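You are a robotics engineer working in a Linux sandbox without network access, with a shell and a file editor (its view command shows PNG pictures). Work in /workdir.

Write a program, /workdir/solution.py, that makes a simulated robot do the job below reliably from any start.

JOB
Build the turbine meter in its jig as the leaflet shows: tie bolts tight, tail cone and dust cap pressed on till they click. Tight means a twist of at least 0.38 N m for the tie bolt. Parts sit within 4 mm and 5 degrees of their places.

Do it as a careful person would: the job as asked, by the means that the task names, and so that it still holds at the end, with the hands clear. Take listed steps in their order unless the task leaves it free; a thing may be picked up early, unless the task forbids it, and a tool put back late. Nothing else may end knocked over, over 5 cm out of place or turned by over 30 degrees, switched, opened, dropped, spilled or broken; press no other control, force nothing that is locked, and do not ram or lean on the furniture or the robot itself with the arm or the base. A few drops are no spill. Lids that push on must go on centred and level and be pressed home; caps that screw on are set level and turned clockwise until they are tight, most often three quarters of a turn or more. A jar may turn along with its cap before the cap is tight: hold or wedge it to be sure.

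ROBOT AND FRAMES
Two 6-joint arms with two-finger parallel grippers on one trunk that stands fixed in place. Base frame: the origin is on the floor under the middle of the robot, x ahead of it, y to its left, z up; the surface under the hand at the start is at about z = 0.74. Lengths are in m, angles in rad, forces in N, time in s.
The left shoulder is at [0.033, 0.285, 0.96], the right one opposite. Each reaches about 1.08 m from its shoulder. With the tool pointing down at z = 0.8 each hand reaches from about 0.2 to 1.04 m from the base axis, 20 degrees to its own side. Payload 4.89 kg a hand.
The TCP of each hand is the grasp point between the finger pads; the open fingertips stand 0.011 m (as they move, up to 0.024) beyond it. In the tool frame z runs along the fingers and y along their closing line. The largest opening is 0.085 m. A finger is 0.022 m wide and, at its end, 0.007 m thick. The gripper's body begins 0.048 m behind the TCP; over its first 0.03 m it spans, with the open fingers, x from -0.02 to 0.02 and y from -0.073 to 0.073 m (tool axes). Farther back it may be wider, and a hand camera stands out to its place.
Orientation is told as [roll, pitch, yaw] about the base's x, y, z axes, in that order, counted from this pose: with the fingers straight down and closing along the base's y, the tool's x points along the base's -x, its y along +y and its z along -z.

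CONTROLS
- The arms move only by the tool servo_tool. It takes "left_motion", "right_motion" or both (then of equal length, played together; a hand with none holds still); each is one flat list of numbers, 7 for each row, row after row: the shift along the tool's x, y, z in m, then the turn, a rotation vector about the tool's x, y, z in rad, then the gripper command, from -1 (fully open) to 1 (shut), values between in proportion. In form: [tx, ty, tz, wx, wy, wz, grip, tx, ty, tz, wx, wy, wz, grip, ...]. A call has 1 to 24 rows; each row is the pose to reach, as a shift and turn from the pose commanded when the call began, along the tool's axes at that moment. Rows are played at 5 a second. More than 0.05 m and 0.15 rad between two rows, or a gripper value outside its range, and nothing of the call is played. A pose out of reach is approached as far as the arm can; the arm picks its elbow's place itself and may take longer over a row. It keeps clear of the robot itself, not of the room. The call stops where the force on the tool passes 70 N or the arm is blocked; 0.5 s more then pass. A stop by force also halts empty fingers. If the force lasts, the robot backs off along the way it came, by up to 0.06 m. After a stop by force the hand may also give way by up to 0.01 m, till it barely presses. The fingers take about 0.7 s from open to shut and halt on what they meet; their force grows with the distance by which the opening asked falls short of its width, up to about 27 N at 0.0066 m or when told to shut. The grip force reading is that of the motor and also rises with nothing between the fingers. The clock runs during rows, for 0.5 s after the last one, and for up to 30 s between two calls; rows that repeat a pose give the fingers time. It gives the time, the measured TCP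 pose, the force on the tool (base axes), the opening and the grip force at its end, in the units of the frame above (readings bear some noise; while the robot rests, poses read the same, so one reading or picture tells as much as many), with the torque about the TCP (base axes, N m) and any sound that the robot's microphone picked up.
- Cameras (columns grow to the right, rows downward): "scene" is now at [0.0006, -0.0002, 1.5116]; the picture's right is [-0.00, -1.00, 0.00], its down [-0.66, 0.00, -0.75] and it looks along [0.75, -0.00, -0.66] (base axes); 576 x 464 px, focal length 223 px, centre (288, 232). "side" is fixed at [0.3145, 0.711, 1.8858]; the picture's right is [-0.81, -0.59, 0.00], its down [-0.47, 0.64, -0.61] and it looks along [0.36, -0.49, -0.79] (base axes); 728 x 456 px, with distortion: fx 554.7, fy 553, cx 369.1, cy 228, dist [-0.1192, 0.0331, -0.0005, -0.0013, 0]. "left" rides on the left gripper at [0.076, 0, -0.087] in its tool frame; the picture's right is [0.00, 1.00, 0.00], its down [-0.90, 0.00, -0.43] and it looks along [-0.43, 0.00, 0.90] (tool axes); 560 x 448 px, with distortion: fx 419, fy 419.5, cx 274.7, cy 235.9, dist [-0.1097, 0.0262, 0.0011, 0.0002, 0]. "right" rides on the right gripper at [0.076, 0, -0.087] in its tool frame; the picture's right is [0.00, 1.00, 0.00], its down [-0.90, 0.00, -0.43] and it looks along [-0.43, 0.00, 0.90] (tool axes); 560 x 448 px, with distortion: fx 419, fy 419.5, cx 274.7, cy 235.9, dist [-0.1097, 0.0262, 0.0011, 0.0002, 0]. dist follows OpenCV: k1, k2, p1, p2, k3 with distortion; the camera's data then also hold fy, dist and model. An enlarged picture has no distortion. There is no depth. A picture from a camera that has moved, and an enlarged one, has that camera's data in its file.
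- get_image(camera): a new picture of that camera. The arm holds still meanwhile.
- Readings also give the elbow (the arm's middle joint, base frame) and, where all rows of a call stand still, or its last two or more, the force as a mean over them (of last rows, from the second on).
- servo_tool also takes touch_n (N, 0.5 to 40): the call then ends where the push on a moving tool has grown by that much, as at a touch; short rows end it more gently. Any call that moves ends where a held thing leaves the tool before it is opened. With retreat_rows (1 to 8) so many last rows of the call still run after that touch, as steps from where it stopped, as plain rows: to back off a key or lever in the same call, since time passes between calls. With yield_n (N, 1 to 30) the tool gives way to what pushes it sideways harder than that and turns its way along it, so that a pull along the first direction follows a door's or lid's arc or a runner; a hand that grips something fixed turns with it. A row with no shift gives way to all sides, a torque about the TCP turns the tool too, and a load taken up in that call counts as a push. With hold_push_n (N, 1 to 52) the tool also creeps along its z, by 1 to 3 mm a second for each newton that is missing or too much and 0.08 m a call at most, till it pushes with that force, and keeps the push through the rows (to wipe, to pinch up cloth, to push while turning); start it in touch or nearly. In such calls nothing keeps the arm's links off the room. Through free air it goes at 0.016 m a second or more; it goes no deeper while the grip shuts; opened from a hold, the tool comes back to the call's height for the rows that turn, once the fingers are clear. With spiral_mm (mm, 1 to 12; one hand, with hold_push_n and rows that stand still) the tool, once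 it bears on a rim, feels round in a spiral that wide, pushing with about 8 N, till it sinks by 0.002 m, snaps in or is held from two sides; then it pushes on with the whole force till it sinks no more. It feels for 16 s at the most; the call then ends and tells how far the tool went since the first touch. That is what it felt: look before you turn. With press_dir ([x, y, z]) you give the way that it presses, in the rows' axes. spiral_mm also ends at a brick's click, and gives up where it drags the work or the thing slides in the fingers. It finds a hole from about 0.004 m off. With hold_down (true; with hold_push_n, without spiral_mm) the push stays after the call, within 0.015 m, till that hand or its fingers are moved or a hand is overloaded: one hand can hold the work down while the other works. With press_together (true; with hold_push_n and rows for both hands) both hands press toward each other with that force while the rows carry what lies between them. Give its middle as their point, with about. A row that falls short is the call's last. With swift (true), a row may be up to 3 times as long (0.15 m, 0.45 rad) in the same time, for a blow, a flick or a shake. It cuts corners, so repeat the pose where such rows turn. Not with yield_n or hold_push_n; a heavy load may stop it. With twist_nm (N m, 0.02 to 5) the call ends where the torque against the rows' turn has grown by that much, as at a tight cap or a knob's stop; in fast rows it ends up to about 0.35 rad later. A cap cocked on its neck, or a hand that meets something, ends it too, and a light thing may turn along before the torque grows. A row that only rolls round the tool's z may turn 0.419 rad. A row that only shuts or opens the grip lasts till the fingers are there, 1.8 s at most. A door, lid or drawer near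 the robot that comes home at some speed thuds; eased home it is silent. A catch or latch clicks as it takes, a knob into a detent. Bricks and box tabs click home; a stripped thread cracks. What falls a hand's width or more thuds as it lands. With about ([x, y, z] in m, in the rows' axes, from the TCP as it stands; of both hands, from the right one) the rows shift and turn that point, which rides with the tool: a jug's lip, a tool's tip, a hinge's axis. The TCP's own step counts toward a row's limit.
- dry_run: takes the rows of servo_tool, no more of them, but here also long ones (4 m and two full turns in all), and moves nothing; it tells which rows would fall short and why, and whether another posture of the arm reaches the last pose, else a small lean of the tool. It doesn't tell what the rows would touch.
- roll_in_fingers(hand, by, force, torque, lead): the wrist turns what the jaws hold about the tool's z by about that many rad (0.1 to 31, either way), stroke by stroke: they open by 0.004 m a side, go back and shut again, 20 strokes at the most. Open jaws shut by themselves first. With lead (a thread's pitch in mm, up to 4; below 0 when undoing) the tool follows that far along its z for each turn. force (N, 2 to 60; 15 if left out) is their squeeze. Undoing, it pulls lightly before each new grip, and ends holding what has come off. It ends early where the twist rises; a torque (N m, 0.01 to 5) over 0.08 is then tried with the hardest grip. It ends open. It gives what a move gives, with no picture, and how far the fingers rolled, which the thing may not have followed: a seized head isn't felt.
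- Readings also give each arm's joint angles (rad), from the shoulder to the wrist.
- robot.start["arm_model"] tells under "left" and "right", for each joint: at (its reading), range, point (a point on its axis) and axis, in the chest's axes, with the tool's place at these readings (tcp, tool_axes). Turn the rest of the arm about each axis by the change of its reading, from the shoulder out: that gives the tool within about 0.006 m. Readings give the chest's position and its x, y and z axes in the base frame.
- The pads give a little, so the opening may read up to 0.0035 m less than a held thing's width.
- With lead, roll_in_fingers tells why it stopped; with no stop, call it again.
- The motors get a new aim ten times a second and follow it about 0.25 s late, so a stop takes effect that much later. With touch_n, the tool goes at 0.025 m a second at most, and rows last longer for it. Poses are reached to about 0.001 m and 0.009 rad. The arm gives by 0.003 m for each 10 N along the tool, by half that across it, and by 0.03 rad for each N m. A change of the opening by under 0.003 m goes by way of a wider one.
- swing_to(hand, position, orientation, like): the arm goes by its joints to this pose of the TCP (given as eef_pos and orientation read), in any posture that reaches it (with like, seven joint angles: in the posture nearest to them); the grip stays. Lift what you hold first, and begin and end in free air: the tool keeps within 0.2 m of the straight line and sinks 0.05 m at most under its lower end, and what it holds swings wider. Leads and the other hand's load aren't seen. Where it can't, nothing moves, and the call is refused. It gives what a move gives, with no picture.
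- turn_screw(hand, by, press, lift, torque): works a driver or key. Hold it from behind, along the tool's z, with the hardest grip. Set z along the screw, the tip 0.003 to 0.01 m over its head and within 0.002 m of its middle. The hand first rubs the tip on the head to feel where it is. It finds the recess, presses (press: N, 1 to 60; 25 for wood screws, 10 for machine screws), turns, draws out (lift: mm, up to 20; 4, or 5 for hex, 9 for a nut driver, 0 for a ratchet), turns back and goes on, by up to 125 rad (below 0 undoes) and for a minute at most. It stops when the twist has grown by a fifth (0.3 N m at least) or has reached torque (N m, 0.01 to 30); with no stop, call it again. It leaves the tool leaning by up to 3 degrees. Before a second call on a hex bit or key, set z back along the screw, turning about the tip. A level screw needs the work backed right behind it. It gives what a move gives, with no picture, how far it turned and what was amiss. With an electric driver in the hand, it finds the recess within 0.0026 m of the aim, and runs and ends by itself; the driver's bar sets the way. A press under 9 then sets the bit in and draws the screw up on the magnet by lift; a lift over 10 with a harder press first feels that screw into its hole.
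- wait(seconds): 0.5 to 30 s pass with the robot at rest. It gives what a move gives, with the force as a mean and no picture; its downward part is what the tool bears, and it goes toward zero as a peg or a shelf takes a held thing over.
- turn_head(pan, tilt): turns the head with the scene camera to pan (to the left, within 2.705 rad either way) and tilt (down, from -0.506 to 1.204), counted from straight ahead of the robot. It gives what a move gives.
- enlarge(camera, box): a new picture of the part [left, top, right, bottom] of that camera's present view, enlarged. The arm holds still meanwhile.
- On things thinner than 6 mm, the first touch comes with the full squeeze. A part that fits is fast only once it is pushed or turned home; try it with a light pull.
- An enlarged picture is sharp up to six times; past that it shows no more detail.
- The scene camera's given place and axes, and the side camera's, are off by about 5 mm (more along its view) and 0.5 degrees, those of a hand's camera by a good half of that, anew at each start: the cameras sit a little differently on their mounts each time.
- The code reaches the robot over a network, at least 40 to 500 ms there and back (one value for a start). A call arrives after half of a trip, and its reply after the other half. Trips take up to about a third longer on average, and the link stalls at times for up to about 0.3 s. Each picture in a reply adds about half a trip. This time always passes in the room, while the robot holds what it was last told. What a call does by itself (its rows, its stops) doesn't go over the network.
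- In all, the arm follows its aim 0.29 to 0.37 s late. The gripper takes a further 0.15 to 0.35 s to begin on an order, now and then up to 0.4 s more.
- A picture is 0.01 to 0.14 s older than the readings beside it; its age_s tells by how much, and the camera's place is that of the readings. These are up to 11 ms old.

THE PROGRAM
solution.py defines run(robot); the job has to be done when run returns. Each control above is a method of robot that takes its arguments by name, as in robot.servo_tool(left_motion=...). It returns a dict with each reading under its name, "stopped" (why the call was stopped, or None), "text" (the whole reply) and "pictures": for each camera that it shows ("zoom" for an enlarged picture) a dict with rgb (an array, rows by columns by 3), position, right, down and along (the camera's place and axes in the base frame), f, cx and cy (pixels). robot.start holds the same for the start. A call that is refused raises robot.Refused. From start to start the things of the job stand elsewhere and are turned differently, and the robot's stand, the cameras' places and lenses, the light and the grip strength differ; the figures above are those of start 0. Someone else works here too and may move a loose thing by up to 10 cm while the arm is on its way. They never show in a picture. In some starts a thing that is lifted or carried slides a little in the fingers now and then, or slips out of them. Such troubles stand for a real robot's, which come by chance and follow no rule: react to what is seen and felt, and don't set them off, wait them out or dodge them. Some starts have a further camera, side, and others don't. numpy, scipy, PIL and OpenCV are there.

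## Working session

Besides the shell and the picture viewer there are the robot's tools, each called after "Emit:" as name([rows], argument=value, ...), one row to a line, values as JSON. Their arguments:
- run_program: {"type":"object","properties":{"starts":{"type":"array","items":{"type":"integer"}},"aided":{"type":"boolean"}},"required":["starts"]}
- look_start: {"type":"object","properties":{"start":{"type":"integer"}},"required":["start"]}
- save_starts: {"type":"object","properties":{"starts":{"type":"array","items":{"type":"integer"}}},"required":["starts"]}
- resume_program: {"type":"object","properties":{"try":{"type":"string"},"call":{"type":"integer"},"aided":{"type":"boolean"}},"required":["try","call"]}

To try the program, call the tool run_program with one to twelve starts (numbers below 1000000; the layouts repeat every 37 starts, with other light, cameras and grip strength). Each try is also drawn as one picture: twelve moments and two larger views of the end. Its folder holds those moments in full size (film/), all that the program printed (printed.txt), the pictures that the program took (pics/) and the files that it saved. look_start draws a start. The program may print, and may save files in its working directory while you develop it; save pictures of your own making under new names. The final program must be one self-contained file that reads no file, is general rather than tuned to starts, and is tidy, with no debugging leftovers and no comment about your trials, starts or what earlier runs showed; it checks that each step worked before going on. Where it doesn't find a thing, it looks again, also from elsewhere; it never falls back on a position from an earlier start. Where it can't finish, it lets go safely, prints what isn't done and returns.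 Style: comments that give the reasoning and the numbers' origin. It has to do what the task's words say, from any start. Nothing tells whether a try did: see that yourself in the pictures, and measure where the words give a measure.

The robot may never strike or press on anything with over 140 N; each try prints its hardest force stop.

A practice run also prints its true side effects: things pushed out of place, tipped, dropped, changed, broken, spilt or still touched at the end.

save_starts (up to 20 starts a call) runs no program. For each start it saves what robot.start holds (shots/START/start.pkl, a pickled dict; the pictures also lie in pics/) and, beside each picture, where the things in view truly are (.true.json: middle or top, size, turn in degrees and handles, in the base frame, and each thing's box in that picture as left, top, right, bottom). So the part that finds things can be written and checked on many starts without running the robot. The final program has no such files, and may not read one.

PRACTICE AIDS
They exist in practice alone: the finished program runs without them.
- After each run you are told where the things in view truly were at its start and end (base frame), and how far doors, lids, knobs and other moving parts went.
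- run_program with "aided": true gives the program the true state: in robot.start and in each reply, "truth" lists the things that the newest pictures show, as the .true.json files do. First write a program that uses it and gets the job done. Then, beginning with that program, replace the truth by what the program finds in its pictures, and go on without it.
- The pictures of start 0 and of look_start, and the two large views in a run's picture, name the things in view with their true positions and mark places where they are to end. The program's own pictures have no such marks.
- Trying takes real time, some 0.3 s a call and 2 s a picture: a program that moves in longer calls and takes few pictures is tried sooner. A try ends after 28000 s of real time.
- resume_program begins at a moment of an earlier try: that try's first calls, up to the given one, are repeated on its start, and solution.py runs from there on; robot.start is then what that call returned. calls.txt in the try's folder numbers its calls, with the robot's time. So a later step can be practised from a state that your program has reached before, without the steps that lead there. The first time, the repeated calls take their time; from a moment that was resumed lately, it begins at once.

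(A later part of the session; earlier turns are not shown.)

```bash
cd /workdir; cat src/a_head.py src/b_shapes.py
```

```text
"""Builds the turbine meter in its jig, in the order of the leaflet.

The head camera finds the board, the hand cameras find the parts on it. Each
part is measured by fitting the edges of its model to an enlarged picture three
times: where it lies, how it sits in the fingers, and where it has come to rest
on the stack. The last fit checks the step and gives the aim of the next one.

Lengths are in m and angles in rad, except in the tables of shapes (mm). A pose
is a 4 x 4 matrix. A part's frame has its origin in the middle of its foot and z
up along its axis.
"""
import collections
import functools
import itertools

import cv2
import numpy as np
from scipy.optimize import least_squares
from scipy.spatial.transform import Rotation

MM = 1e-3
DEG = np.pi / 180
UP = np.array([0.0, 0.0, 1.0])
TOOL_DOWN = np.diag([-1.0, 1.0, -1.0])  # the tool's axes at orientation [0, 0, 0]


class Stuck(Exception):
    """The job can't go on."""


class Trouble(Exception):
    """An attempt did not work; the text says what was seen or felt."""


class Awkward(Trouble):
    """The part is at hand, but can't go to its place as it lies or is held."""


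# --------------------------------------------------------------------------
# Poses
# --------------------------------------------------------------------------

def turn(vector):
    return cv2.Rodrigues(np.asarray(vector, float))[0]


def turn_vector(matrix):
    return Rotation.from_matrix(matrix[:3, :3]).as_rotvec()


def about_z(angle):
    return turn([0, 0, angle])


def pose(place=(0, 0, 0), axes=np.eye(3)):
    out = np.eye(4)
    out[:3, :3], out[:3, 3] = axes, place
    return out


def inverse(frame):
    return pose(-frame[:3, :3].T @ frame[:3, 3], frame[:3, :3].T)


def carry(frame, points):
    """Points given in the frame, in the axes that the frame is given in."""
    return np.asarray(points, float) @ frame[:3, :3].T + frame[:3, 3]


def shifted(frame, shift):
    return pose(frame[:3, 3] + shift, frame[:3, :3])


def spun(frame, angle):
    """The frame, turned about its own z."""
    return frame @ pose(axes=about_z(angle))


def unit(vectors):
    vectors = np.asarray(vectors, float)
    return vectors / (np.linalg.norm(vectors, axis=-1, keepdims=True) + 1e-12)


def swing(start, end):
    """The smallest rotation that takes one direction to another."""
    axis = np.cross(start, end)
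    angle = np.arctan2(np.linalg.norm(axis), np.dot(start, end))
    return turn(angle * unit(axis + [1e-9, 0, 0]))


def angle_between(first, second):
    return np.linalg.norm(turn_vector(inverse(first) @ second))


def lean_of(frame):
    return np.arccos(np.clip(frame[2, 2], -1, 1))


def yaw_of(frame):
    """The turn about the vertical that is left once the lean is taken out."""
    level = swing(frame[:3, 2], UP) @ frame[:3, :3]
    return np.arctan2(level[1, 0], level[0, 0])


def turns(frame, period=None):
    """The poses in which a shape of this period looks the same; a choice of them if it is round."""
    return [spun(frame, angle) for angle in np.arange(0, 2 * np.pi - 0.01, period or 15 * DEG)]


def wrap(angle, period=2 * np.pi):
    return (angle + period / 2) % period - period / 2


def apart(first, second):
    """The level distance between two poses."""
    return np.linalg.norm(first[:2, 3] - second[:2, 3])


def best_of(trials):
    """Of tuples that begin with a merit, the one with the highest."""
    return max(trials, key=lambda trial: trial[0])


# --------------------------------------------------------------------------
# Shapes. All sizes were measured in calibrated pictures from several sides.
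# --------------------------------------------------------------------------

class Piece:
    """A solid of revolution.

    outline: the corners (r, z) of its section, anticlockwise, in mm.
    rings: the circles (r, z) that show as edges in a picture.
    """
    CELL = 0.2  # mm; the grid in which the section is looked up

    def __init__(self, outline, rings, place=(0, 0, 0), axes=np.eye(3), clear=False):
        self.frame = pose(np.array(place) * MM, axes)
        self.clear = clear
        corners = np.array(outline, float)
        self.size = corners.max(0) * MM
        # The section is shrunk by a cell, so that an edge doesn't hide itself.
        cells = np.round(corners / self.CELL).astype(np.int32) + [0, 2]
        section = np.zeros(cells.max(0)[::-1] + 3, np.uint8)
        self.section = cv2.erode(cv2.fillPoly(section, [cells], 1), np.ones((3, 3)))
        self.rings = self.dotted(rings)
        # Any other corner shows only where one of its two faces is turned away.
        faces = unit((np.roll(corners, -1, 0) - corners)[:, ::-1] * [1, -1])
        self.folds = self.dotted([(*corner, *faces[k - 1], *faces[k])
                                  for k, corner in enumerate(outline)
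                                  if corner not in rings and corner[0] > corners[:, 0].min()], 7)
        # Outward faces give the contour: (r, z, the normal's r and z) every 1.5 mm.
        skin = []
        for start, end in zip(corners, np.roll(corners, -1, 0)):
            run = end - start
            count = int(np.linalg.norm(run) / 1.5) if run[1] > 0 else 0
            skin += [(*(start + run * (k + 0.5) / count) * MM, *unit([run[1], -run[0]]))
                     for k in range(count)]
        self.skin = np.array(skin).reshape(-1, 4)
        # The surface as points 3 mm apart, to keep the hands clear of it.
        a, r, z = np.array([(angle, *spot) for start, end in zip(corners, np.roll(corners, -1, 0))
                            for spot in np.linspace(start, end, 1 + int(np.hypot(*end - start) / 3), False)
                            for angle in np.linspace(0, 2 * np.pi, 1 + int(2 * spot[0]), False)]).T
        self.cloud = carry(self.frame, np.c_[r * np.cos(a), r * np.sin(a), z] * MM)

    @staticmethod
    def dotted(circles, columns=3):
        """Rows (angle, r, z, ...) for a point every 2 mm or so round each circle."""
        return np.array([(angle, r * MM, z * MM, *rest) for r, z, *rest in circles
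                         for angle in np.linspace(0, 2 * np.pi, max(36, int(3 * r)), False)]
                        ).reshape(-1, columns)

    def edges(self, eye):
        """Points on the rings and on the contour as seen from eye, and their tangents."""
        eye = carry(inverse(self.frame), eye)
        a, r, z, out, up, next_out, next_up = self.folds.T
        level, rise = eye[0] * np.cos(a) + eye[1] * np.sin(a) - r, eye[2] - z
        folded = (out * level + up * rise) * (next_out * level + next_up * rise) < 0
        a, r, z = np.vstack([self.rings, self.folds[folded, :3]]).T
        points = [np.c_[r * np.cos(a), r * np.sin(a), z]]
        tangents = [np.c_[-np.sin(a), np.cos(a), 0 * a]]
        r, z, out, up = self.skin.T
        # On the contour the normal is square to the line of sight.
        cosine = (r * out - (eye[2] - z) * up) / (out * np.hypot(*eye[:2]) + 1e-9)
        seen = abs(cosine) < 0.97
        r, z, out, up = self.skin[seen].T
        for sign in (-1, 1):
            a = np.arctan2(eye[1], eye[0]) + sign * np.arccos(cosine[seen])
            points.append(np.c_[r * np.cos(a), r * np.sin(a), z])
            tangents.append(np.c_[-up * np.cos(a), -up * np.sin(a), out])
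        return carry(self.frame, np.vstack(points)), np.vstack(tangents) @ self.frame[:3, :3].T

    def holds(self, points):
        local = carry(inverse(self.frame), points) / (self.CELL * MM)
        rows, columns = self.section.shape
        row = np.clip(local[..., 2] + 2.5, 0, rows - 1).astype(int)
        column = np.minimum(np.hypot(local[..., 0], local[..., 1]) + 0.5, columns - 1)
        return self.section[row, column.astype(int)] > 0


class Shape:
    """A round core, and pieces and straight edges (mm) that stand out from it.

    hull: pieces that take up room but have no edges to go by.
    period: the turn after which the shape looks the same; None if it is round.
    blur: how far (mm) its edges may show from where they are modelled.
    """
    # Steps along a line of sight: fine ones over a part's own size, then on past a bolt's height.
    SIGHT = np.cumsum(np.r_[np.linspace(0.7, 3, 36), [5] * 22]) * MM

    def __init__(self, core, extras=(), lines=(), period=None, hull=(), blur=0.25):
        self.core, self.extras, self.period = list(core), list(extras), period
        self.body, self.blur = self.core + list(hull), blur * MM
        self.cloud = np.vstack([piece.cloud for piece in self.body + self.extras])
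        self.radius = max(piece.size[0] for piece in self.body)
        self.height = self.cloud[:, 2].max()
        self.middle = UP * self.height / 2
        self.span = np.hypot(*self.cloud[:, :2].T).max()
        self.extent = np.linalg.norm(self.cloud - self.middle, axis=1).max()
        self.lines = np.array([(start + (end - start) * (k + 0.5) / count, unit(end - start))
                               for start, end in np.reshape(lines, (-1, 2, 3)) * MM
                               for count in [1 + int(np.linalg.norm(end - start) / (2 * MM))]
                               for k in range(count)]).reshape(-1, 2, 3)

    def edges(self, eye, whole=True):
        """The edge points that an eye (in the shape's frame) sees, and their tangents.

        whole: with all that stands out from the core, whose turn must then be known.
        """
        whole = whole or not self.core
        found = [piece.edges(eye) for piece in self.core + self.extras * whole]
        found += [(self.lines[:, 0], self.lines[:, 1])] * whole
        points, tangents = (np.vstack(each) for each in zip(*found))
        seen = ~self.hides(points, eye, whole, steps=36)
        return points[seen], tangents[seen]

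    def hides(self, points, eye, whole=True, steps=None):
        sight = points[:, None] + unit(eye - points)[:, None] * self.SIGHT[:steps, None]
        hidden = np.zeros(len(points), bool)
        for piece in self.body + self.extras * whole:
            if not piece.clear:
                hidden |= piece.holds(sight).any(1)
        return hidden


def tube(inner, outer, low, high):
    return [(inner, low), (outer, low), (outer, high), (inner, high)]


def spigot(z):
    """The chamfered steel collar, 10 mm high, that centres the next part."""
    top = [(19, z + 8.8), (17.8, z + 10), (17, z + 10), (16.3, z + 9.3)]
    return Piece([(16.3, z), (19, z)] + top, top + [(19, z)])


def lugs(thickness, mouth, bore, depth):
    """The three bolt lugs of a flange, and their straight upper edges."""
    pieces, lines = [], []
    for angle in LUG_ANGLES:
        axes = about_z(angle)
        hole = [(mouth, thickness), (bore, thickness - depth)]
        pieces.append(Piece([(bore, 0), (11, 0), (11, thickness)] + hole,
                            [(11, thickness)] + hole, axes @ [BOLT_CIRCLE / MM, 0, 0]))
        # Only the outer half of the rim is an edge.
        around, radius, _ = pieces[-1].rings.T
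        pieces[-1].rings = pieces[-1].rings[(radius < 10 * MM) | (np.cos(around - angle) > 0)]
        lines += [[axes @ (x, y, thickness) for x in (28, 43)] for y in (-11, 11)]
    return dict(extras=pieces, lines=lines, period=2 * np.pi / 3)


def hexagon(corner):
    return np.array([about_z(angle) @ [corner, 0, 0] for angle in np.arange(7) * 60 * DEG])


def bent_hexagon(long, short, bend, corner):
    """The hex key, standing on its long arm, with the short one along x."""
    tilts = np.r_[0, 0, 30, 60, 90, 90] * DEG
    path = np.c_[bend - bend * np.cos(tilts), 0 * tilts, long - bend + bend * np.sin(tilts)]
    path[0, 2], path[-1, 0] = 0, short
    rings = [spot + hexagon(corner) @ turn([0, tilt, 0]).T for spot, tilt in zip(path, tilts)]
    lines = [(a[k], b[k]) for a, b in zip(rings, rings[1:]) for k in range(6)]
    lines += [ring[k:k + 2] for ring in (rings[0], rings[-1]) for k in range(6)]
    rods = [Piece(tube(0, 0.87 * corner, 0, np.linalg.norm(b - a)), [], a, swing(UP, unit(b - a)))
            for a, b in zip(path, path[1:])]
    return Shape([], lines=lines, period=2 * np.pi, hull=rods, blur=0.45)


def hexagon_end(corner, length):
    """The key's tip. Its end face is dotted densely, since that alone fixes it lengthwise."""
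    ring = hexagon(corner)
    dots = np.vstack([np.linspace(a, b, 7, False) for a, b in zip(ring, ring[1:])] + [ring[:1]])
    lines = [(spot, spot + length * UP) for spot in ring[:6]] + list(zip(dots, dots[1:]))
    return Shape([], lines=lines, period=2 * np.pi,
                 hull=[Piece(tube(0, 0.87 * corner, 0, length), [])])


BOLT_CIRCLE = 43 * MM
LUG_ANGLES = np.array([0, 120, -120]) * DEG
ALONG_X = turn([0, np.pi / 2, 0])

BASE = Shape([Piece(tube(16.3, 29, 0, 14), [(29, 14)]), spigot(14)], **lugs(14, 7, 3.9, 3))
GASKET = Shape([Piece(tube(20, 25, 0, 4), [(20, 4), (25, 3.8), (25, 0.3)])])
SPOOL = Shape([Piece(tube(16.3, 25, 0, 29.7), [(25, 29.7), (25, 0)]), spigot(30)])
STRAIGHTENER = Shape([Piece(tube(0, 15.8, 0.6, 29.6),
                            [(15.8, 29.6), (14.4, 30), (8, 30), (7, 30)])])
CARRIER = Shape([Piece(tube(16.3, 25, 0, 13.8), [(25, 13.8), (25, 0)]), spigot(14),
                 Piece([(0, 16), (6, 16), (6, 25.5), (2.5, 25.5), (2.5, 63), (1.5, 64), (0, 64)],
                       [(6, 25.5)])])
BEARING = Shape([Piece([(2.7, 0), (8, 0), (8, 7.7), (3.8, 8), (2.7, 6.9)],
                       [(8, 7.7), (6.6, 8), (4.8, 8), (3.8, 8), (2.7, 6.9), (8, 0)])])
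ROTOR = Shape([Piece([(2.7, 0), (8, 0), (8, 14), (3.8, 14), (2.7, 12.9)],
                     [(8, 14), (3.8, 14), (2.7, 12.9)])],
              hull=[Piece(tube(7, 15, 0.5, 13), [])])  # the blades
CONE = Shape([Piece([(0, 0), (8, 0), (8, 11.5), (6.2, 15), (2, 18), (0, 18)], [(8, 0), (8, 7.5)])])
HOUSING = Shape([Piece(tube(16.3, 29, 0, 9.5), [(29, 9.5), (16.3, 9.5), (25, 9.5)]),
                 Piece(tube(16.3, 25, 9.5, 49.3), [(25, 49.3)], clear=True), spigot(50)])
COLLAR = Shape([Piece(tube(25.6, 29.5, 0, 14), [(29.5, 14), (25.6, 14)])],
               [Piece([(0, 0), (5, 0), (5, 11), (5.9, 11), (5.9, 20), (4.9, 21), (0, 21)], [(5.9, 11)],
                      (29.5, 0, 7), ALONG_X)], period=2 * np.pi)
FLANGE = Shape([Piece(tube(16.3, 29, 0, 12), [(29, 12)]),
                Piece([(16.3, 12), (20, 12), (20, 34.8), (18.8, 36), (16.3, 36)],
                      [(20, 34.8), (18.8, 36), (16.3, 36), (20, 12)])], **lugs(12, 5.2, 4.2, 1))
CAP = Shape([Piece([(20.3, 0), (22.9, 0), (22.9, 13.4), (0, 13.4), (0, 11.4), (20.3, 11.4)],
                   [(22.9, 13.4), (22.9, 0), (20.3, 0)])])
# An M8 thread looks 7.1 to 7.7 mm thick, depending on the angle of view.
BOLT = Shape([Piece([(0, 0), (2.8, 0), (3.75, 1), (3.75, 130), (6.5, 130), (6.5, 137.3),
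                     (5.8, 138), (0, 138)], [(6.5, 130), (6.5, 137.3)])], blur=0.45)
BOLT_HEAD = Shape([Piece([(0, 0), (6.5, 0), (6.5, 7.3), (5.8, 8), (3.8, 8), (0, 6)],
                         [(6.5, 0), (3.8, 8)])])
KEY = bent_hexagon(91, 32.5, 10, 3.4)

# The rods, each with its lower end.
RODS = {BOLT: Shape([Piece([(0, 0), (2.8, 0), (3.75, 1), (3.75, 12), (0, 12)], [(3.4, 0.3)])],
                    blur=0.45),
        KEY: hexagon_end(3.4, 12)}
SNAPS = CONE, CAP
REVERSIBLE = GASKET, STRAIGHTENER, BEARING, ROTOR, COLLAR  # the same either way up

JIG_PINS = Shape([], hull=[Piece(tube(0, 3.2, 0, 12), [], about_z(angle) @ [43, y, 0])
                           for angle in LUG_ANGLES for y in (-14.5, 14.5)])
PEG = Shape([Piece(tube(0, 22, 0, 9), []), Piece(tube(0, 18.5, 9, 15), [(18.5, 15)])])
SLEEVE = Shape([Piece(tube(4.3, 7.9, 0, 55), [(7.9, 55), (4.3, 55)])])
RAIL = Shape([], hull=[Piece(tube(0, 5, 0, 55), [], (-27.5, 0, 5), ALONG_X)])
```

```bash
cd /workdir; cat src/c_vision.py src/d_hand.py
```

```text
# --------------------------------------------------------------------------
# Fitting shapes to pictures
# --------------------------------------------------------------------------

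class View:
    """An undistorted picture with its camera's pose (x right, y down, z ahead)."""
    DIRECTIONS = 12  # edges are sorted by direction in steps of 15 degrees

    def __init__(self, picture, camera=None, tool=None, opening=None):
        self.rgb, self.f = picture["rgb"], picture["f"]
        self.centre = np.array([picture["cx"], picture["cy"]]) - 0.5
        if "dist" in picture:
            lens = np.diag([self.f, picture.get("fy", self.f), 1.0])
            ideal = np.diag([self.f, self.f, 1.0])
            lens[:2, 2] = ideal[:2, 2] = self.centre
            self.rgb = cv2.undistort(self.rgb, lens, np.array(picture["dist"]), None, ideal)
        self.camera = given_camera(picture) if camera is None else camera
        self.tool, self.opening = tool, opening
        self.hands = [] if tool is None else [(tool, finger_boxes(opening))]
        self.image = cv2.GaussianBlur(self.rgb.astype(np.float32), (0, 0), 0.8)
        # A root evens out contrast, so that black parts show their edges too.
        self.image = 16 * np.sqrt(self.image + 4)
        self.size = np.array(self.rgb.shape[1::-1])
        self.screens = []  # things that may hide what is fitted
        self.unexplained = np.ones(self.rgb.shape[:2], np.float32)
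        self._maps = {}

    @property
    def eye(self):
        return self.camera[:3, 3]

    def project(self, points):
        local = (np.asarray(points) - self.eye) @ self.camera[:3, :3]
        return self.f * local[..., :2] / np.maximum(local[..., 2:], 1e-3) + self.centre

    def rays(self, pixels):
        flat = (np.asarray(pixels, float) - self.centre) / self.f
        return np.concatenate([flat, np.ones_like(flat[..., :1])], -1) @ self.camera[:3, :3].T

    def on_plane(self, pixels, point, normal):
        rays = self.rays(pixels)
        return self.eye + rays * ((point - self.eye) @ normal) / (rays @ normal)[..., None]

    def scale(self, point):
        """Pixels to the metre at this point."""
        return self.f / max((point - self.eye) @ self.camera[:3, 2], 0.02)

    def shows(self, points, border=4):
        """Whether points lie in the picture and not behind a hand."""
        pixels = self.project(points)
        inside = ((pixels > border) & (pixels < self.size - 1 - border)).all(-1)
        for tool, boxes in self.hands:
            eye = carry(inverse(tool), self.eye)
            ray = carry(inverse(tool), points) - eye + 1e-9
            for low, high in boxes:
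                enter, leave = (low - 0.5 * MM - eye) / ray, (high + 0.5 * MM - eye) / ray
                first = np.minimum(enter, leave).max(-1)
                inside &= (first > np.maximum(enter, leave).min(-1)) | (first > 1)
        return inside

    def outline(self, shape, frame, whole=True, border=4):
        """The shape's visible edge points: in the room, as pixels, and their normals there."""
        points, tangents = shape.edges(carry(inverse(frame), self.eye), whole)
        points, tangents = carry(frame, points), tangents @ frame[:3, :3].T
        seen = self.shows(points, border)
        for screen in self.screens:
            local = inverse(screen.frame)
            seen &= ~screen.shape.hides(carry(local, points), carry(local, self.eye))
        points, pixels = points[seen], self.project(points[seen])
        along = unit(self.project(points + 0.1 * MM * tangents[seen]) - pixels)
        return points, pixels, along[:, ::-1] * [1, -1]

    def nearest_edges(self, pixels, normals, reach):
        """How far along each normal the likeliest edge lies, and whether there is one."""
        steps = np.arange(-np.ceil(reach) - 1.5, np.ceil(reach) + 1.6, 0.5)
        lines = []
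        for aside in (-1.5, 0, 1.5):
            spots = (pixels + aside * normals[:, ::-1] * [1, -1])[:, None]
            spots = (spots + steps[:, None] * normals[:, None]).astype(np.float32)
            lines.append(cv2.remap(self.image, spots, None, cv2.INTER_LINEAR,
                                   borderMode=cv2.BORDER_REPLICATE))
        mean = sum(lines) / 3
        across = np.linalg.norm(mean[:, 2:] - mean[:, :-2], axis=-1)
        along = np.linalg.norm(lines[2] - lines[0], axis=-1)[:, 2:-2] / 3
        before, here, after, steps = across[:, :-2], across[:, 1:-1], across[:, 2:], steps[2:-2]
        # An edge is a peak above the grain that runs within 25 degrees of the model's.
        peak = (here >= before) & (here > after) & (here > 2) & (along < 0.47 * here)
        merit = peak * np.sqrt(here) * np.exp(-(steps / reach) ** 2 * 1.5)
        best = np.arange(len(pixels)), merit.argmax(1)
        bend = np.minimum(before[best] - 2 * here[best] + after[best], -1e-6)
        offsets = steps[best[1]] + np.clip(0.25 * (before[best] - after[best]) / bend, -0.5, 0.5)
        return offsets, merit[best] > 0

    def tint(self, pixels):
        """The logarithms of red and of blue against green; shade leaves them alone."""
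        colours = np.log(cv2.remap(self.rgb, pixels.astype(np.float32), None, cv2.INTER_LINEAR) + 8.0)
        return colours[..., [0, 2]] - colours[..., [1]]

    def explain(self, cloud):
        """Takes the edges of a known thing out of later searches."""
        pixels = np.round(self.project(cloud[self.shows(cloud)])).astype(int)
        if len(pixels):
            dots = np.ones_like(self.unexplained)
            dots[pixels[:, 1], pixels[:, 0]] = 0
            width = 1 + 2 * int(3 * MM * self.scale(cloud.mean(0)))
            self.unexplained *= cv2.erode(dots, np.ones((width, width)))
            self._maps = {}

    def edge_maps(self, shrink):
        """For each direction, how much each pixel of the shrunk picture is an edge of it."""
        if shrink not in self._maps:
            small, wanted = (cv2.resize(each, None, fx=1 / shrink, fy=1 / shrink,
                                        interpolation=cv2.INTER_AREA)
                             for each in (self.image, self.unexplained))
            dx, dy = (cv2.Sobel(small, -1, *order) / 8 for order in ((1, 0), (0, 1)))
            xx, xy, yy = (dx * dx).sum(-1), (dx * dy).sum(-1), (dy * dy).sum(-1)
            power = xx + yy + 1e-6
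            # Shading makes a broad slope; an edge stands out from the slope round it.
            ridge = np.maximum(np.sqrt(power) - 0.85 * cv2.blur(np.sqrt(power), (5, 5)), 0)
            strength = wanted * ridge ** 2 / (ridge ** 2 + 0.8)
            maps = []
            for angle in np.arange(self.DIRECTIONS) * np.pi / self.DIRECTIONS:
                c, s = np.cos(angle), np.sin(angle)
                share = (c * c * xx + 2 * c * s * xy + s * s * yy) / power
                maps.append(cv2.GaussianBlur((strength * share ** 6).astype(np.float32),
                                             (0, 0), 0.8))
            self._maps[shrink] = maps
        return self._maps[shrink]

    def slide(self, shape, frame, doubt, whole=True, grain=0.6 * MM, normal=UP):
        """Slides the shape by up to doubt in the plane of normal. Gives the best match and pose."""
        middle = carry(frame, shape.middle)
        shrink = max(1, int(round(grain * self.scale(middle))))
        maps = self.edge_maps(shrink)
        # What lies outside the picture counts as not matched, or any scrap would do.
        _, pixels, normals = self.outline(shape, frame, whole, border=-np.inf)
        if len(pixels) < 12:
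            return 0.0, frame
        every = 1 + len(pixels) // 250
        cells = np.round((pixels[::every] + 0.5) / shrink - 0.5).astype(int)
        kinds = np.arctan2(normals[::every, 1], normals[::every, 0]) / np.pi * self.DIRECTIONS
        reach = int(doubt * self.scale(middle) / shrink)
        steps = np.arange(-reach, reach + 1) * shrink
        spots = self.project(middle) + np.stack(np.meshgrid(steps, steps), -1)
        shifts = self.on_plane(spots, middle, normal) - middle
        # A straight edge matches anywhere along itself, so a slight slope favours the middle.
        # It steepens beyond doubt, which a glancing view of the plane soon reaches.
        far = (shifts ** 2).sum(-1) / doubt ** 2
        total = (-len(cells) * (0.01 * far + np.maximum(far - 2, 0))).astype(np.float32)
        for (u, v), kind in zip(cells, np.round(kinds).astype(int) % self.DIRECTIONS):
            left, top = max(u - reach, 0), max(v - reach, 0)
            patch = maps[kind][top:max(v + reach + 1, 0), left:max(u + reach + 1, 0)]
            left, top = left - u + reach, top - v + reach
            total[top:top + patch.shape[0], left:left + patch.shape[1]] += patch
        _, match, _, (column, row) = cv2.minMaxLoc(total)
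        return match / len(cells), shifted(frame, shifts[row, column])


def given_camera(picture):
    axes = np.column_stack([picture[name] for name in ("right", "down", "along")])
    return pose(picture["position"], Rotation.from_matrix(axes).as_matrix())


def edge_equations(view, shape, frame, pivot, reach, whole=True):
    """Linear equations for a shift and a turn about pivot that puts the outline on its edges.

    Gives the rows, their right sides in pixels, and for each outline point whether an
    edge lies within reach of it.
    """
    points, pixels, normals = view.outline(shape, frame, whole)
    if len(points) == 0:
        return np.zeros((0, 6)), np.zeros(0), np.zeros(0, bool)
    near = reach * view.scale(points.mean(0))
    reach = max(near, 1.5)
    offsets, found = view.nearest_edges(pixels, normals, reach)
    depth = (points - view.eye) @ view.camera[:3, 2]
    away = -((pixels - view.centre) * normals).sum(1) / view.f
    pull = np.c_[normals, away] @ view.camera[:3, :3].T * (view.f / depth)[:, None]
    weights = found / np.sqrt(1 + (offsets / (0.3 * reach)) ** 2)
    rows = np.c_[pull, np.cross(points - pivot, pull)] * weights[:, None]
    return rows, offsets * weights, found & (abs(offsets) < max(near, 0.8))


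def nudged(frame, step, pivot):
    """The frame after a shift and a turn about pivot."""
    rotation = turn(step[3:])
    return pose(pivot + step[:3] + rotation @ (frame[:3, 3] - pivot), rotation @ frame[:3, :3])


FREE = (20 * MM, 20 * MM, 20 * MM, 0.5, 0.5, 0.5)
STANDING = (20 * MM, 20 * MM, 0.01 * MM, 1e-4, 1e-4, 0.5)
COARSE_TO_FINE = np.array([1.2, 0.9, 0.7, 0.5, 0.4, 0.3, 0.3, 0.25]) * MM


def refine(views, shape, frame, slack=FREE, axes=np.eye(3), whole=True, reaches=COARSE_TO_FINE):
    """Fits the pose to the edges. Gives the share of the outline that is matched, and the pose.

    slack: how far the pose may be from the first guess, along and about the given axes.
    """
    # Neighbouring edge points err together, so each counts as good to about 2 pixels.
    spring = 2 * np.kron(np.eye(2), axes.T) / np.array(slack)[:, None]
    moved = np.zeros(6)
    for reach in np.maximum(reaches, shape.blur):
        pivot = carry(frame, shape.middle)
        rows, sides, matched = zip(*[edge_equations(view, shape, frame, pivot, reach, whole)
                                     for view in views])
        step = np.linalg.lstsq(np.vstack([*rows, spring]),
                               np.concatenate([*sides, -spring @ moved]), rcond=None)[0]
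        frame, moved = nudged(frame, step, pivot), moved + step
    return min(each.mean() if len(each) >= 20 else 0.0 for each in matched), frame


def evidence(views, shape, frame):
    """How many more points of the outline the pictures bear out than not."""
    matched = [edge_equations(view, shape, frame, frame[:3, 3], 0.5 * MM)[2] for view in views]
    return (2 * np.concatenate(matched) - 1).sum()


def best_yaw(view, shape, frame, span, doubt=1.5 * MM, normal=UP):
    """Turns the shape about its axis, within span, to where its extras match best."""
    return best_of(view.slide(shape, spun(frame, angle), doubt, normal=normal)
                   for angle in np.arange(-span / 2, span / 2 + 1e-6, 3 * DEG))


def sighted(views, shape, frame, doubt, grain):
    """Slides the shape in two views, and puts it where their lines of sight cross."""
    matches, found = zip(*[view.slide(shape, frame, doubt, False, grain, view.camera[:3, 2])
                           for view in views])
    rays = [unit(carry(each, shape.middle) - view.eye) for each, view in zip(found, views)]
    across = [np.eye(3) - np.outer(ray, ray) for ray in rays]
    point = np.linalg.solve(sum(across), sum(each @ view.eye for each, view in zip(across, views)))
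    gap = np.linalg.norm(across[0] @ (point - views[0].eye))
    return np.mean(matches) - gap / 0.03, shifted(frame, point - carry(frame, shape.middle))


def rectify(view, shape, frame, doubt):
    """Shifts the view's camera till it shows the shape at this pose. Says whether it could."""
    axes = view.camera[:3, :3]
    seen = view.slide(shape, frame, doubt, grain=0.3 * MM, normal=axes[:, 2])[1]
    match, seen = refine([view], shape, seen, [doubt] * 2 + [1e-5] * 4, axes)
    note("rectify", "mark", match, axes.T @ (seen - frame)[:3, 3] / MM, view=view, shape=shape, fit=seen)
    if match > 0.3:
        view.camera = shifted(view.camera, (frame - seen)[:3, 3])
    return match > 0.3


def attitudes(shape):
    """Axes that sample the ways in which the shape may lie, 6 mm apart at its core's far ends."""
    step = min(6 * MM / np.hypot(shape.radius, shape.height / 2), 20 * DEG)
    if shape in RODS:
        leans = np.array([70, 80, 90, 100, 110] + [-80, -90, -100] * (shape is KEY)) * DEG
    else:
        leans = np.linspace(0, np.pi, 1 + 2 * round(np.pi / 2 / step))
        leans = leans[leans < (91 if shape in REVERSIBLE else 181) * DEG]
    return [about_z(yaw) @ turn([lean, 0, 0]) for lean in leans
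            for yaw in np.linspace(0, 2 * np.pi, 1 + int(2 * np.pi * abs(np.sin(lean)) / step), False)]


# --------------------------------------------------------------------------
# The arms
# --------------------------------------------------------------------------

OPEN = 85 * MM
# The hand camera as drawn: it looks 25.5 degrees inward from beside the fingers.
CAMERA_MOUNT = pose((0.076, 0, -0.087), turn([0, -25.47 * DEG, 0]) @ about_z(np.pi / 2))


def tip_reach(opening):
    """How far the fingertips stand beyond the TCP: they swing on links of 55 mm."""
    return np.sqrt((55 * MM) ** 2 - (opening / 2 - 6.5 * MM) ** 2) - 30.7 * MM


def finger_boxes(opening):
    """Pad, finger and linkage of either side as boxes (low and high corner) in the tool's frame."""
    boxes = []
    for half_width, inner, outer, back, front in ((11, 0, 7, 38, 0), (7.5, 7, 14, 38, 6),
                                                  (18, 0, 33, 100, 38)):
        for side in (-1, 1):
            corners = np.array([(-half_width, inner, -back), (half_width, outer, -front)]) * MM
            corners = (corners + [0, opening / 2, tip_reach(opening)]) * [1, side, 1]
            boxes.append((corners.min(0), corners.max(0)))
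    return boxes


# Palm, wrist, camera with its bracket, and the box opposite it, as seen by the other hand.
BODY_BOXES = np.array([[(-20, -45, -100), (20, 45, -48)], [(-45, -45, -300), (45, 45, -100)],
                       [(38, -16, -126), (100, 16, -81)], [(-56, -19, -121), (-35, 19, -83)]]) * MM


@functools.cache
def hand_boxes(opening):
    knuckles = 63 * MM + opening / 8  # they span 73 mm a side when open, and hardly fold in
    return np.concatenate([finger_boxes(opening), BODY_BOXES,
                           [[(-14 * MM, -knuckles, -0.1), (14 * MM, knuckles, -0.04)]]])


def clearance(tool, opening, cloud, least=0.012):
    """The least distance between the hand and a cloud of points, if under least."""
    x, y, z = tool[:3, :3].T @ (cloud - tool[:3, 3]).T
    for low, high in hand_boxes(opening):
        near = np.flatnonzero(z < high[2] + least)
        near = near[(y[near] > low[1] - least) & (y[near] < high[1] + least)]
        local = np.c_[x[near], y[near], z[near]]
        gaps = np.maximum(np.maximum(low - local, local - high), 0)
        least = np.sqrt((gaps * gaps).sum(1).min(initial=least ** 2))
    return least


def tool_axes(yaw, pitch=0.0):
    """Fingers down, turned by yaw, then tipped by pitch away from the camera's side."""
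    return about_z(yaw) @ turn([0, -pitch, 0]) @ TOOL_DOWN


class Arm:
    # From robot.start["arm_model"]: upper arm plus forearm, the wrist's offsets to the side
    # and ahead, and from the wrist to the TCP.
    LENGTH, SIDEWAYS, AHEAD, HAND = 0.817, 0.134, 0.100, 0.242
    GIRTH = 0.065  # the wrist's housings end 0.06 m from the middles of its joints
    SPARE = 6 * MM  # keeps the elbow bent by 0.24 rad
    ROLL = 2.8  # the last joint turns 3.05 rad either way
    TILT = 63 * DEG  # any flatter, and the wrist would come down to the bench

    def __init__(self, robot, side):
        self.robot, self.side = robot, side
        self.inward = 1 if side == "right" else -1
        self.shoulder = np.array([0.06, -0.42 * self.inward, 0.96])
        # Parked, the hand is over the gap between the robot and the bench.
        self.park = pose((0.45, -0.40 * self.inward, 1.15), TOOL_DOWN)
        self.mount, self.lens = CAMERA_MOUNT, robot.start["pictures"][side]
        self.reply = robot.start
        self.aim = self.tool  # the pose last commanded, which rows are counted from
        self.asked = OPEN
        self.clicks = 0  # how many the microphone has picked up

    def read(self, name):
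        return np.array(self.reply[f"{self.side}_{name}"])

    @property
    def tool(self):
        axes = Rotation.from_euler("xyz", self.read("orientation")).as_matrix()
        return pose(self.read("eef_pos"), axes @ TOOL_DOWN)

    @property
    def opening(self):
        return float(self.read("grip_width"))

    @property
    def force(self):
        return self.read("wrist_force")

    def holds(self, width):
        """Whether the fingers are shut on something this wide. The pads give by up to 3.5 mm."""
        return self.asked == 0 and -4.5 * MM < self.opening - width < 1.5 * MM

    # ---- reach

    def heading(self, point):
        return np.arctan2(*(point - self.shoulder)[1::-1])

    def wrist(self, tool):
        """Where the wrist's three joints are at this pose, from the forearm to the hand."""
        last = tool[:3, 3] - self.HAND * tool[:3, 2]
        distance = max(np.hypot(*(last - self.shoulder)[:2]), self.SIDEWAYS)
        heading = self.heading(last) - self.inward * np.arcsin(self.SIDEWAYS / distance)
        across = np.array([-np.sin(heading), np.cos(heading), 0])
        x, y, z = tool[:3, 2]
        ahead = unit([-z * across[1], z * across[0], x * across[1] - y * across[0]])  # z x across
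        middle = last - self.AHEAD * ahead
        return middle - self.inward * self.SIDEWAYS * across, middle, last

    def posture(self, tool):
        """The reach that is left at this pose, and the last joint's angle."""
        first, middle, last = self.wrist(tool)
        # Any nearer than 0.27 m, and the hand would meet its own shoulder.
        spare = min(self.LENGTH - self.SPARE - np.linalg.norm(first - self.shoulder),
                    (np.hypot(*(last - self.shoulder)[:2]) - 0.27) / 4)
        return spare, np.arctan2(tool[:3, 1] @ (middle - last), tool[:3, 0] @ (middle - last))

    def strain(self, tool, lift):
        """What it costs to work at this pose and to come and go by lift; infinite if out of reach."""
        (spare, roll), (spare_above, _) = self.posture(tool), self.posture(shifted(tool, lift))
        spare = min(spare, spare_above)
        if spare < 0 or abs(roll) > self.ROLL or -tool[2, 2] < np.cos(self.TILT):
            return np.inf
        return (roll / 3) ** 2 + (1 - min(spare / 0.025, 1)) ** 2

    def leaned(self, tool, pivot=None, most=50 * DEG):
        """The pose, with the fingers tipped outward about pivot just as far as reach demands."""
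        pivot = tool[:3, 3] if pivot is None else pivot
        axis = about_z(self.heading(pivot)) @ [0, -1, 0]
        for angle in np.arange(0, most, 1 * DEG):
            trial = nudged(tool, np.r_[0, 0, 0, angle * axis], pivot)
            if self.posture(trial)[0] >= 0:
                return trial
        return None

    # ---- moving

    def line(self, start, goal, step, angle):
        """Poses from start to goal. The wrist turns the way that its range allows."""
        ends = []
        for tool in (start, goal):
            upright = tool[:3, :3] @ TOOL_DOWN
            yaw, middle = yaw_of(upright), self.heading(tool[:3, 3]) + self.posture(tool)[1]
            ends.append(np.r_[tool[:3, 3], turn_vector(swing(UP, upright[:, 2]))[:2],
                              middle + wrap(yaw - middle)])
        change = ends[1] - ends[0]
        count = 1 + int(max(np.linalg.norm(change[:3]) / step, np.linalg.norm(change[3:]) / angle))
        return [pose(x[:3], turn([*x[3:5], 0]) @ tool_axes(x[5]))
                for x in np.linspace(*ends, count + 1)[1:]]

    def play(self, poses, opening=None, **options):
        """Runs through the poses. Gives why the robot stopped, or None."""
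        self.asked = self.asked if opening is None else float(np.clip(opening, 0, OPEN))
        for first in range(0, len(poses), 24):
            chunk, rows = poses[first:first + 24], []
            for tool in chunk:
                step = inverse(self.aim) @ tool
                rows += [*step[:3, 3], *turn_vector(step), 1 - 2 * self.asked / OPEN]
            self.take(self.robot.servo_tool(**{self.side + "_motion": [float(x) for x in rows]},
                                            **options), chunk[-1])
            if self.reply["stopped"]:
                return self.reply["stopped"]
        return None

    def take(self, reply, goal=None):
        """Notes a reply. The robot resets its commanded pose wherever it falls short."""
        self.reply = reply
        self.clicks += any(line.startswith("heard") and ("snap" in line or "click" in line)
                           for line in reply["text"].splitlines())
        miss = np.eye(4) if goal is None else inverse(goal) @ self.tool
        # Play in the joints accounts for up to 3 mm and 0.015 rad.
        arrived = np.linalg.norm(miss[:3, 3]) < 3.5 * MM and np.linalg.norm(turn_vector(miss)) < 0.02
        self.aim = goal if goal is not None and arrived and not reply["stopped"] else self.tool

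    def move(self, goal, opening=None, step=0.03, angle=0.12, **options):
        """Goes straight to goal; the repeated row lets the arm come to rest."""
        return self.play(self.line(self.aim, goal, step, angle) + [goal], opening, **options)

    def steer(self, goal, point=(0, 0, 0), **options):
        """Like move, but counted from where this point of the hand truly is.

        A turn of under 0.008 rad is the wrist's play, and would only swing to the other side.
        """
        true = self.tool
        axes = (self.aim if angle_between(self.aim, true) < 0.008 else true)[:3, :3]
        self.aim = pose(carry(true, point) - axes @ point, axes)
        return self.move(goal, **options)

    def press(self, poses, force, **options):
        """Like play, while the tool presses straight down with this force."""
        down = [float(x) for x in -self.aim[2, :3]]
        return self.play(poses, hold_push_n=force, press_dir=down, **options)

    def grip(self, opening):
        self.play([self.aim], opening)

    def rest(self, seconds=0.5):
        self.take(self.robot.wait(seconds=seconds), self.aim)

    # ---- looking

    def viewing(self, point, axes, distance):
        """The pose with these axes from which the camera looks straight at point."""
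        return pose(point - axes @ carry(CAMERA_MOUNT, [0, 0, distance]), axes)

    def look(self, point=None, size=None, box=(0, 0, 560, 448)):
        """An enlarged picture: of box, or of a patch of this size around point."""
        if point is not None:
            lens = self.lens
            local = carry(inverse(self.tool @ self.mount), point)
            local[2] = max(local[2], 0.05)
            pixel = cv2.projectPoints(local, np.zeros(3), np.zeros(3), np.eye(3),
                                      np.array(lens["dist"], float))[0].ravel()
            whole = np.array(lens["rgb"].shape[1::-1])
            # Six times is the most that adds detail.
            half = whole / 2 * np.clip(size * lens["f"] / local[2] / whole[1], 1 / 6, 1)
            middle = np.clip(pixel * lens["f"] + [lens["cx"], lens["cy"]], half, whole - half)
            box = (*(middle - half), *(middle + half))
        picture = self.robot.enlarge(camera=self.side, box=[float(x) for x in box])
        picture = picture["pictures"]["zoom"]
        # The TCP's reading has the truer place. The picture's own axes are a second
        # reading of the orientation, so the two are averaged.
        tool = self.tool
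        second = (given_camera(picture) @ inverse(CAMERA_MOUNT))[:3, :3]
        tool = pose(tool[:3, 3], turn(turn_vector(second @ tool[:3, :3].T) / 2) @ tool[:3, :3])
        return View(picture, tool @ self.mount, tool, self.opening)
```

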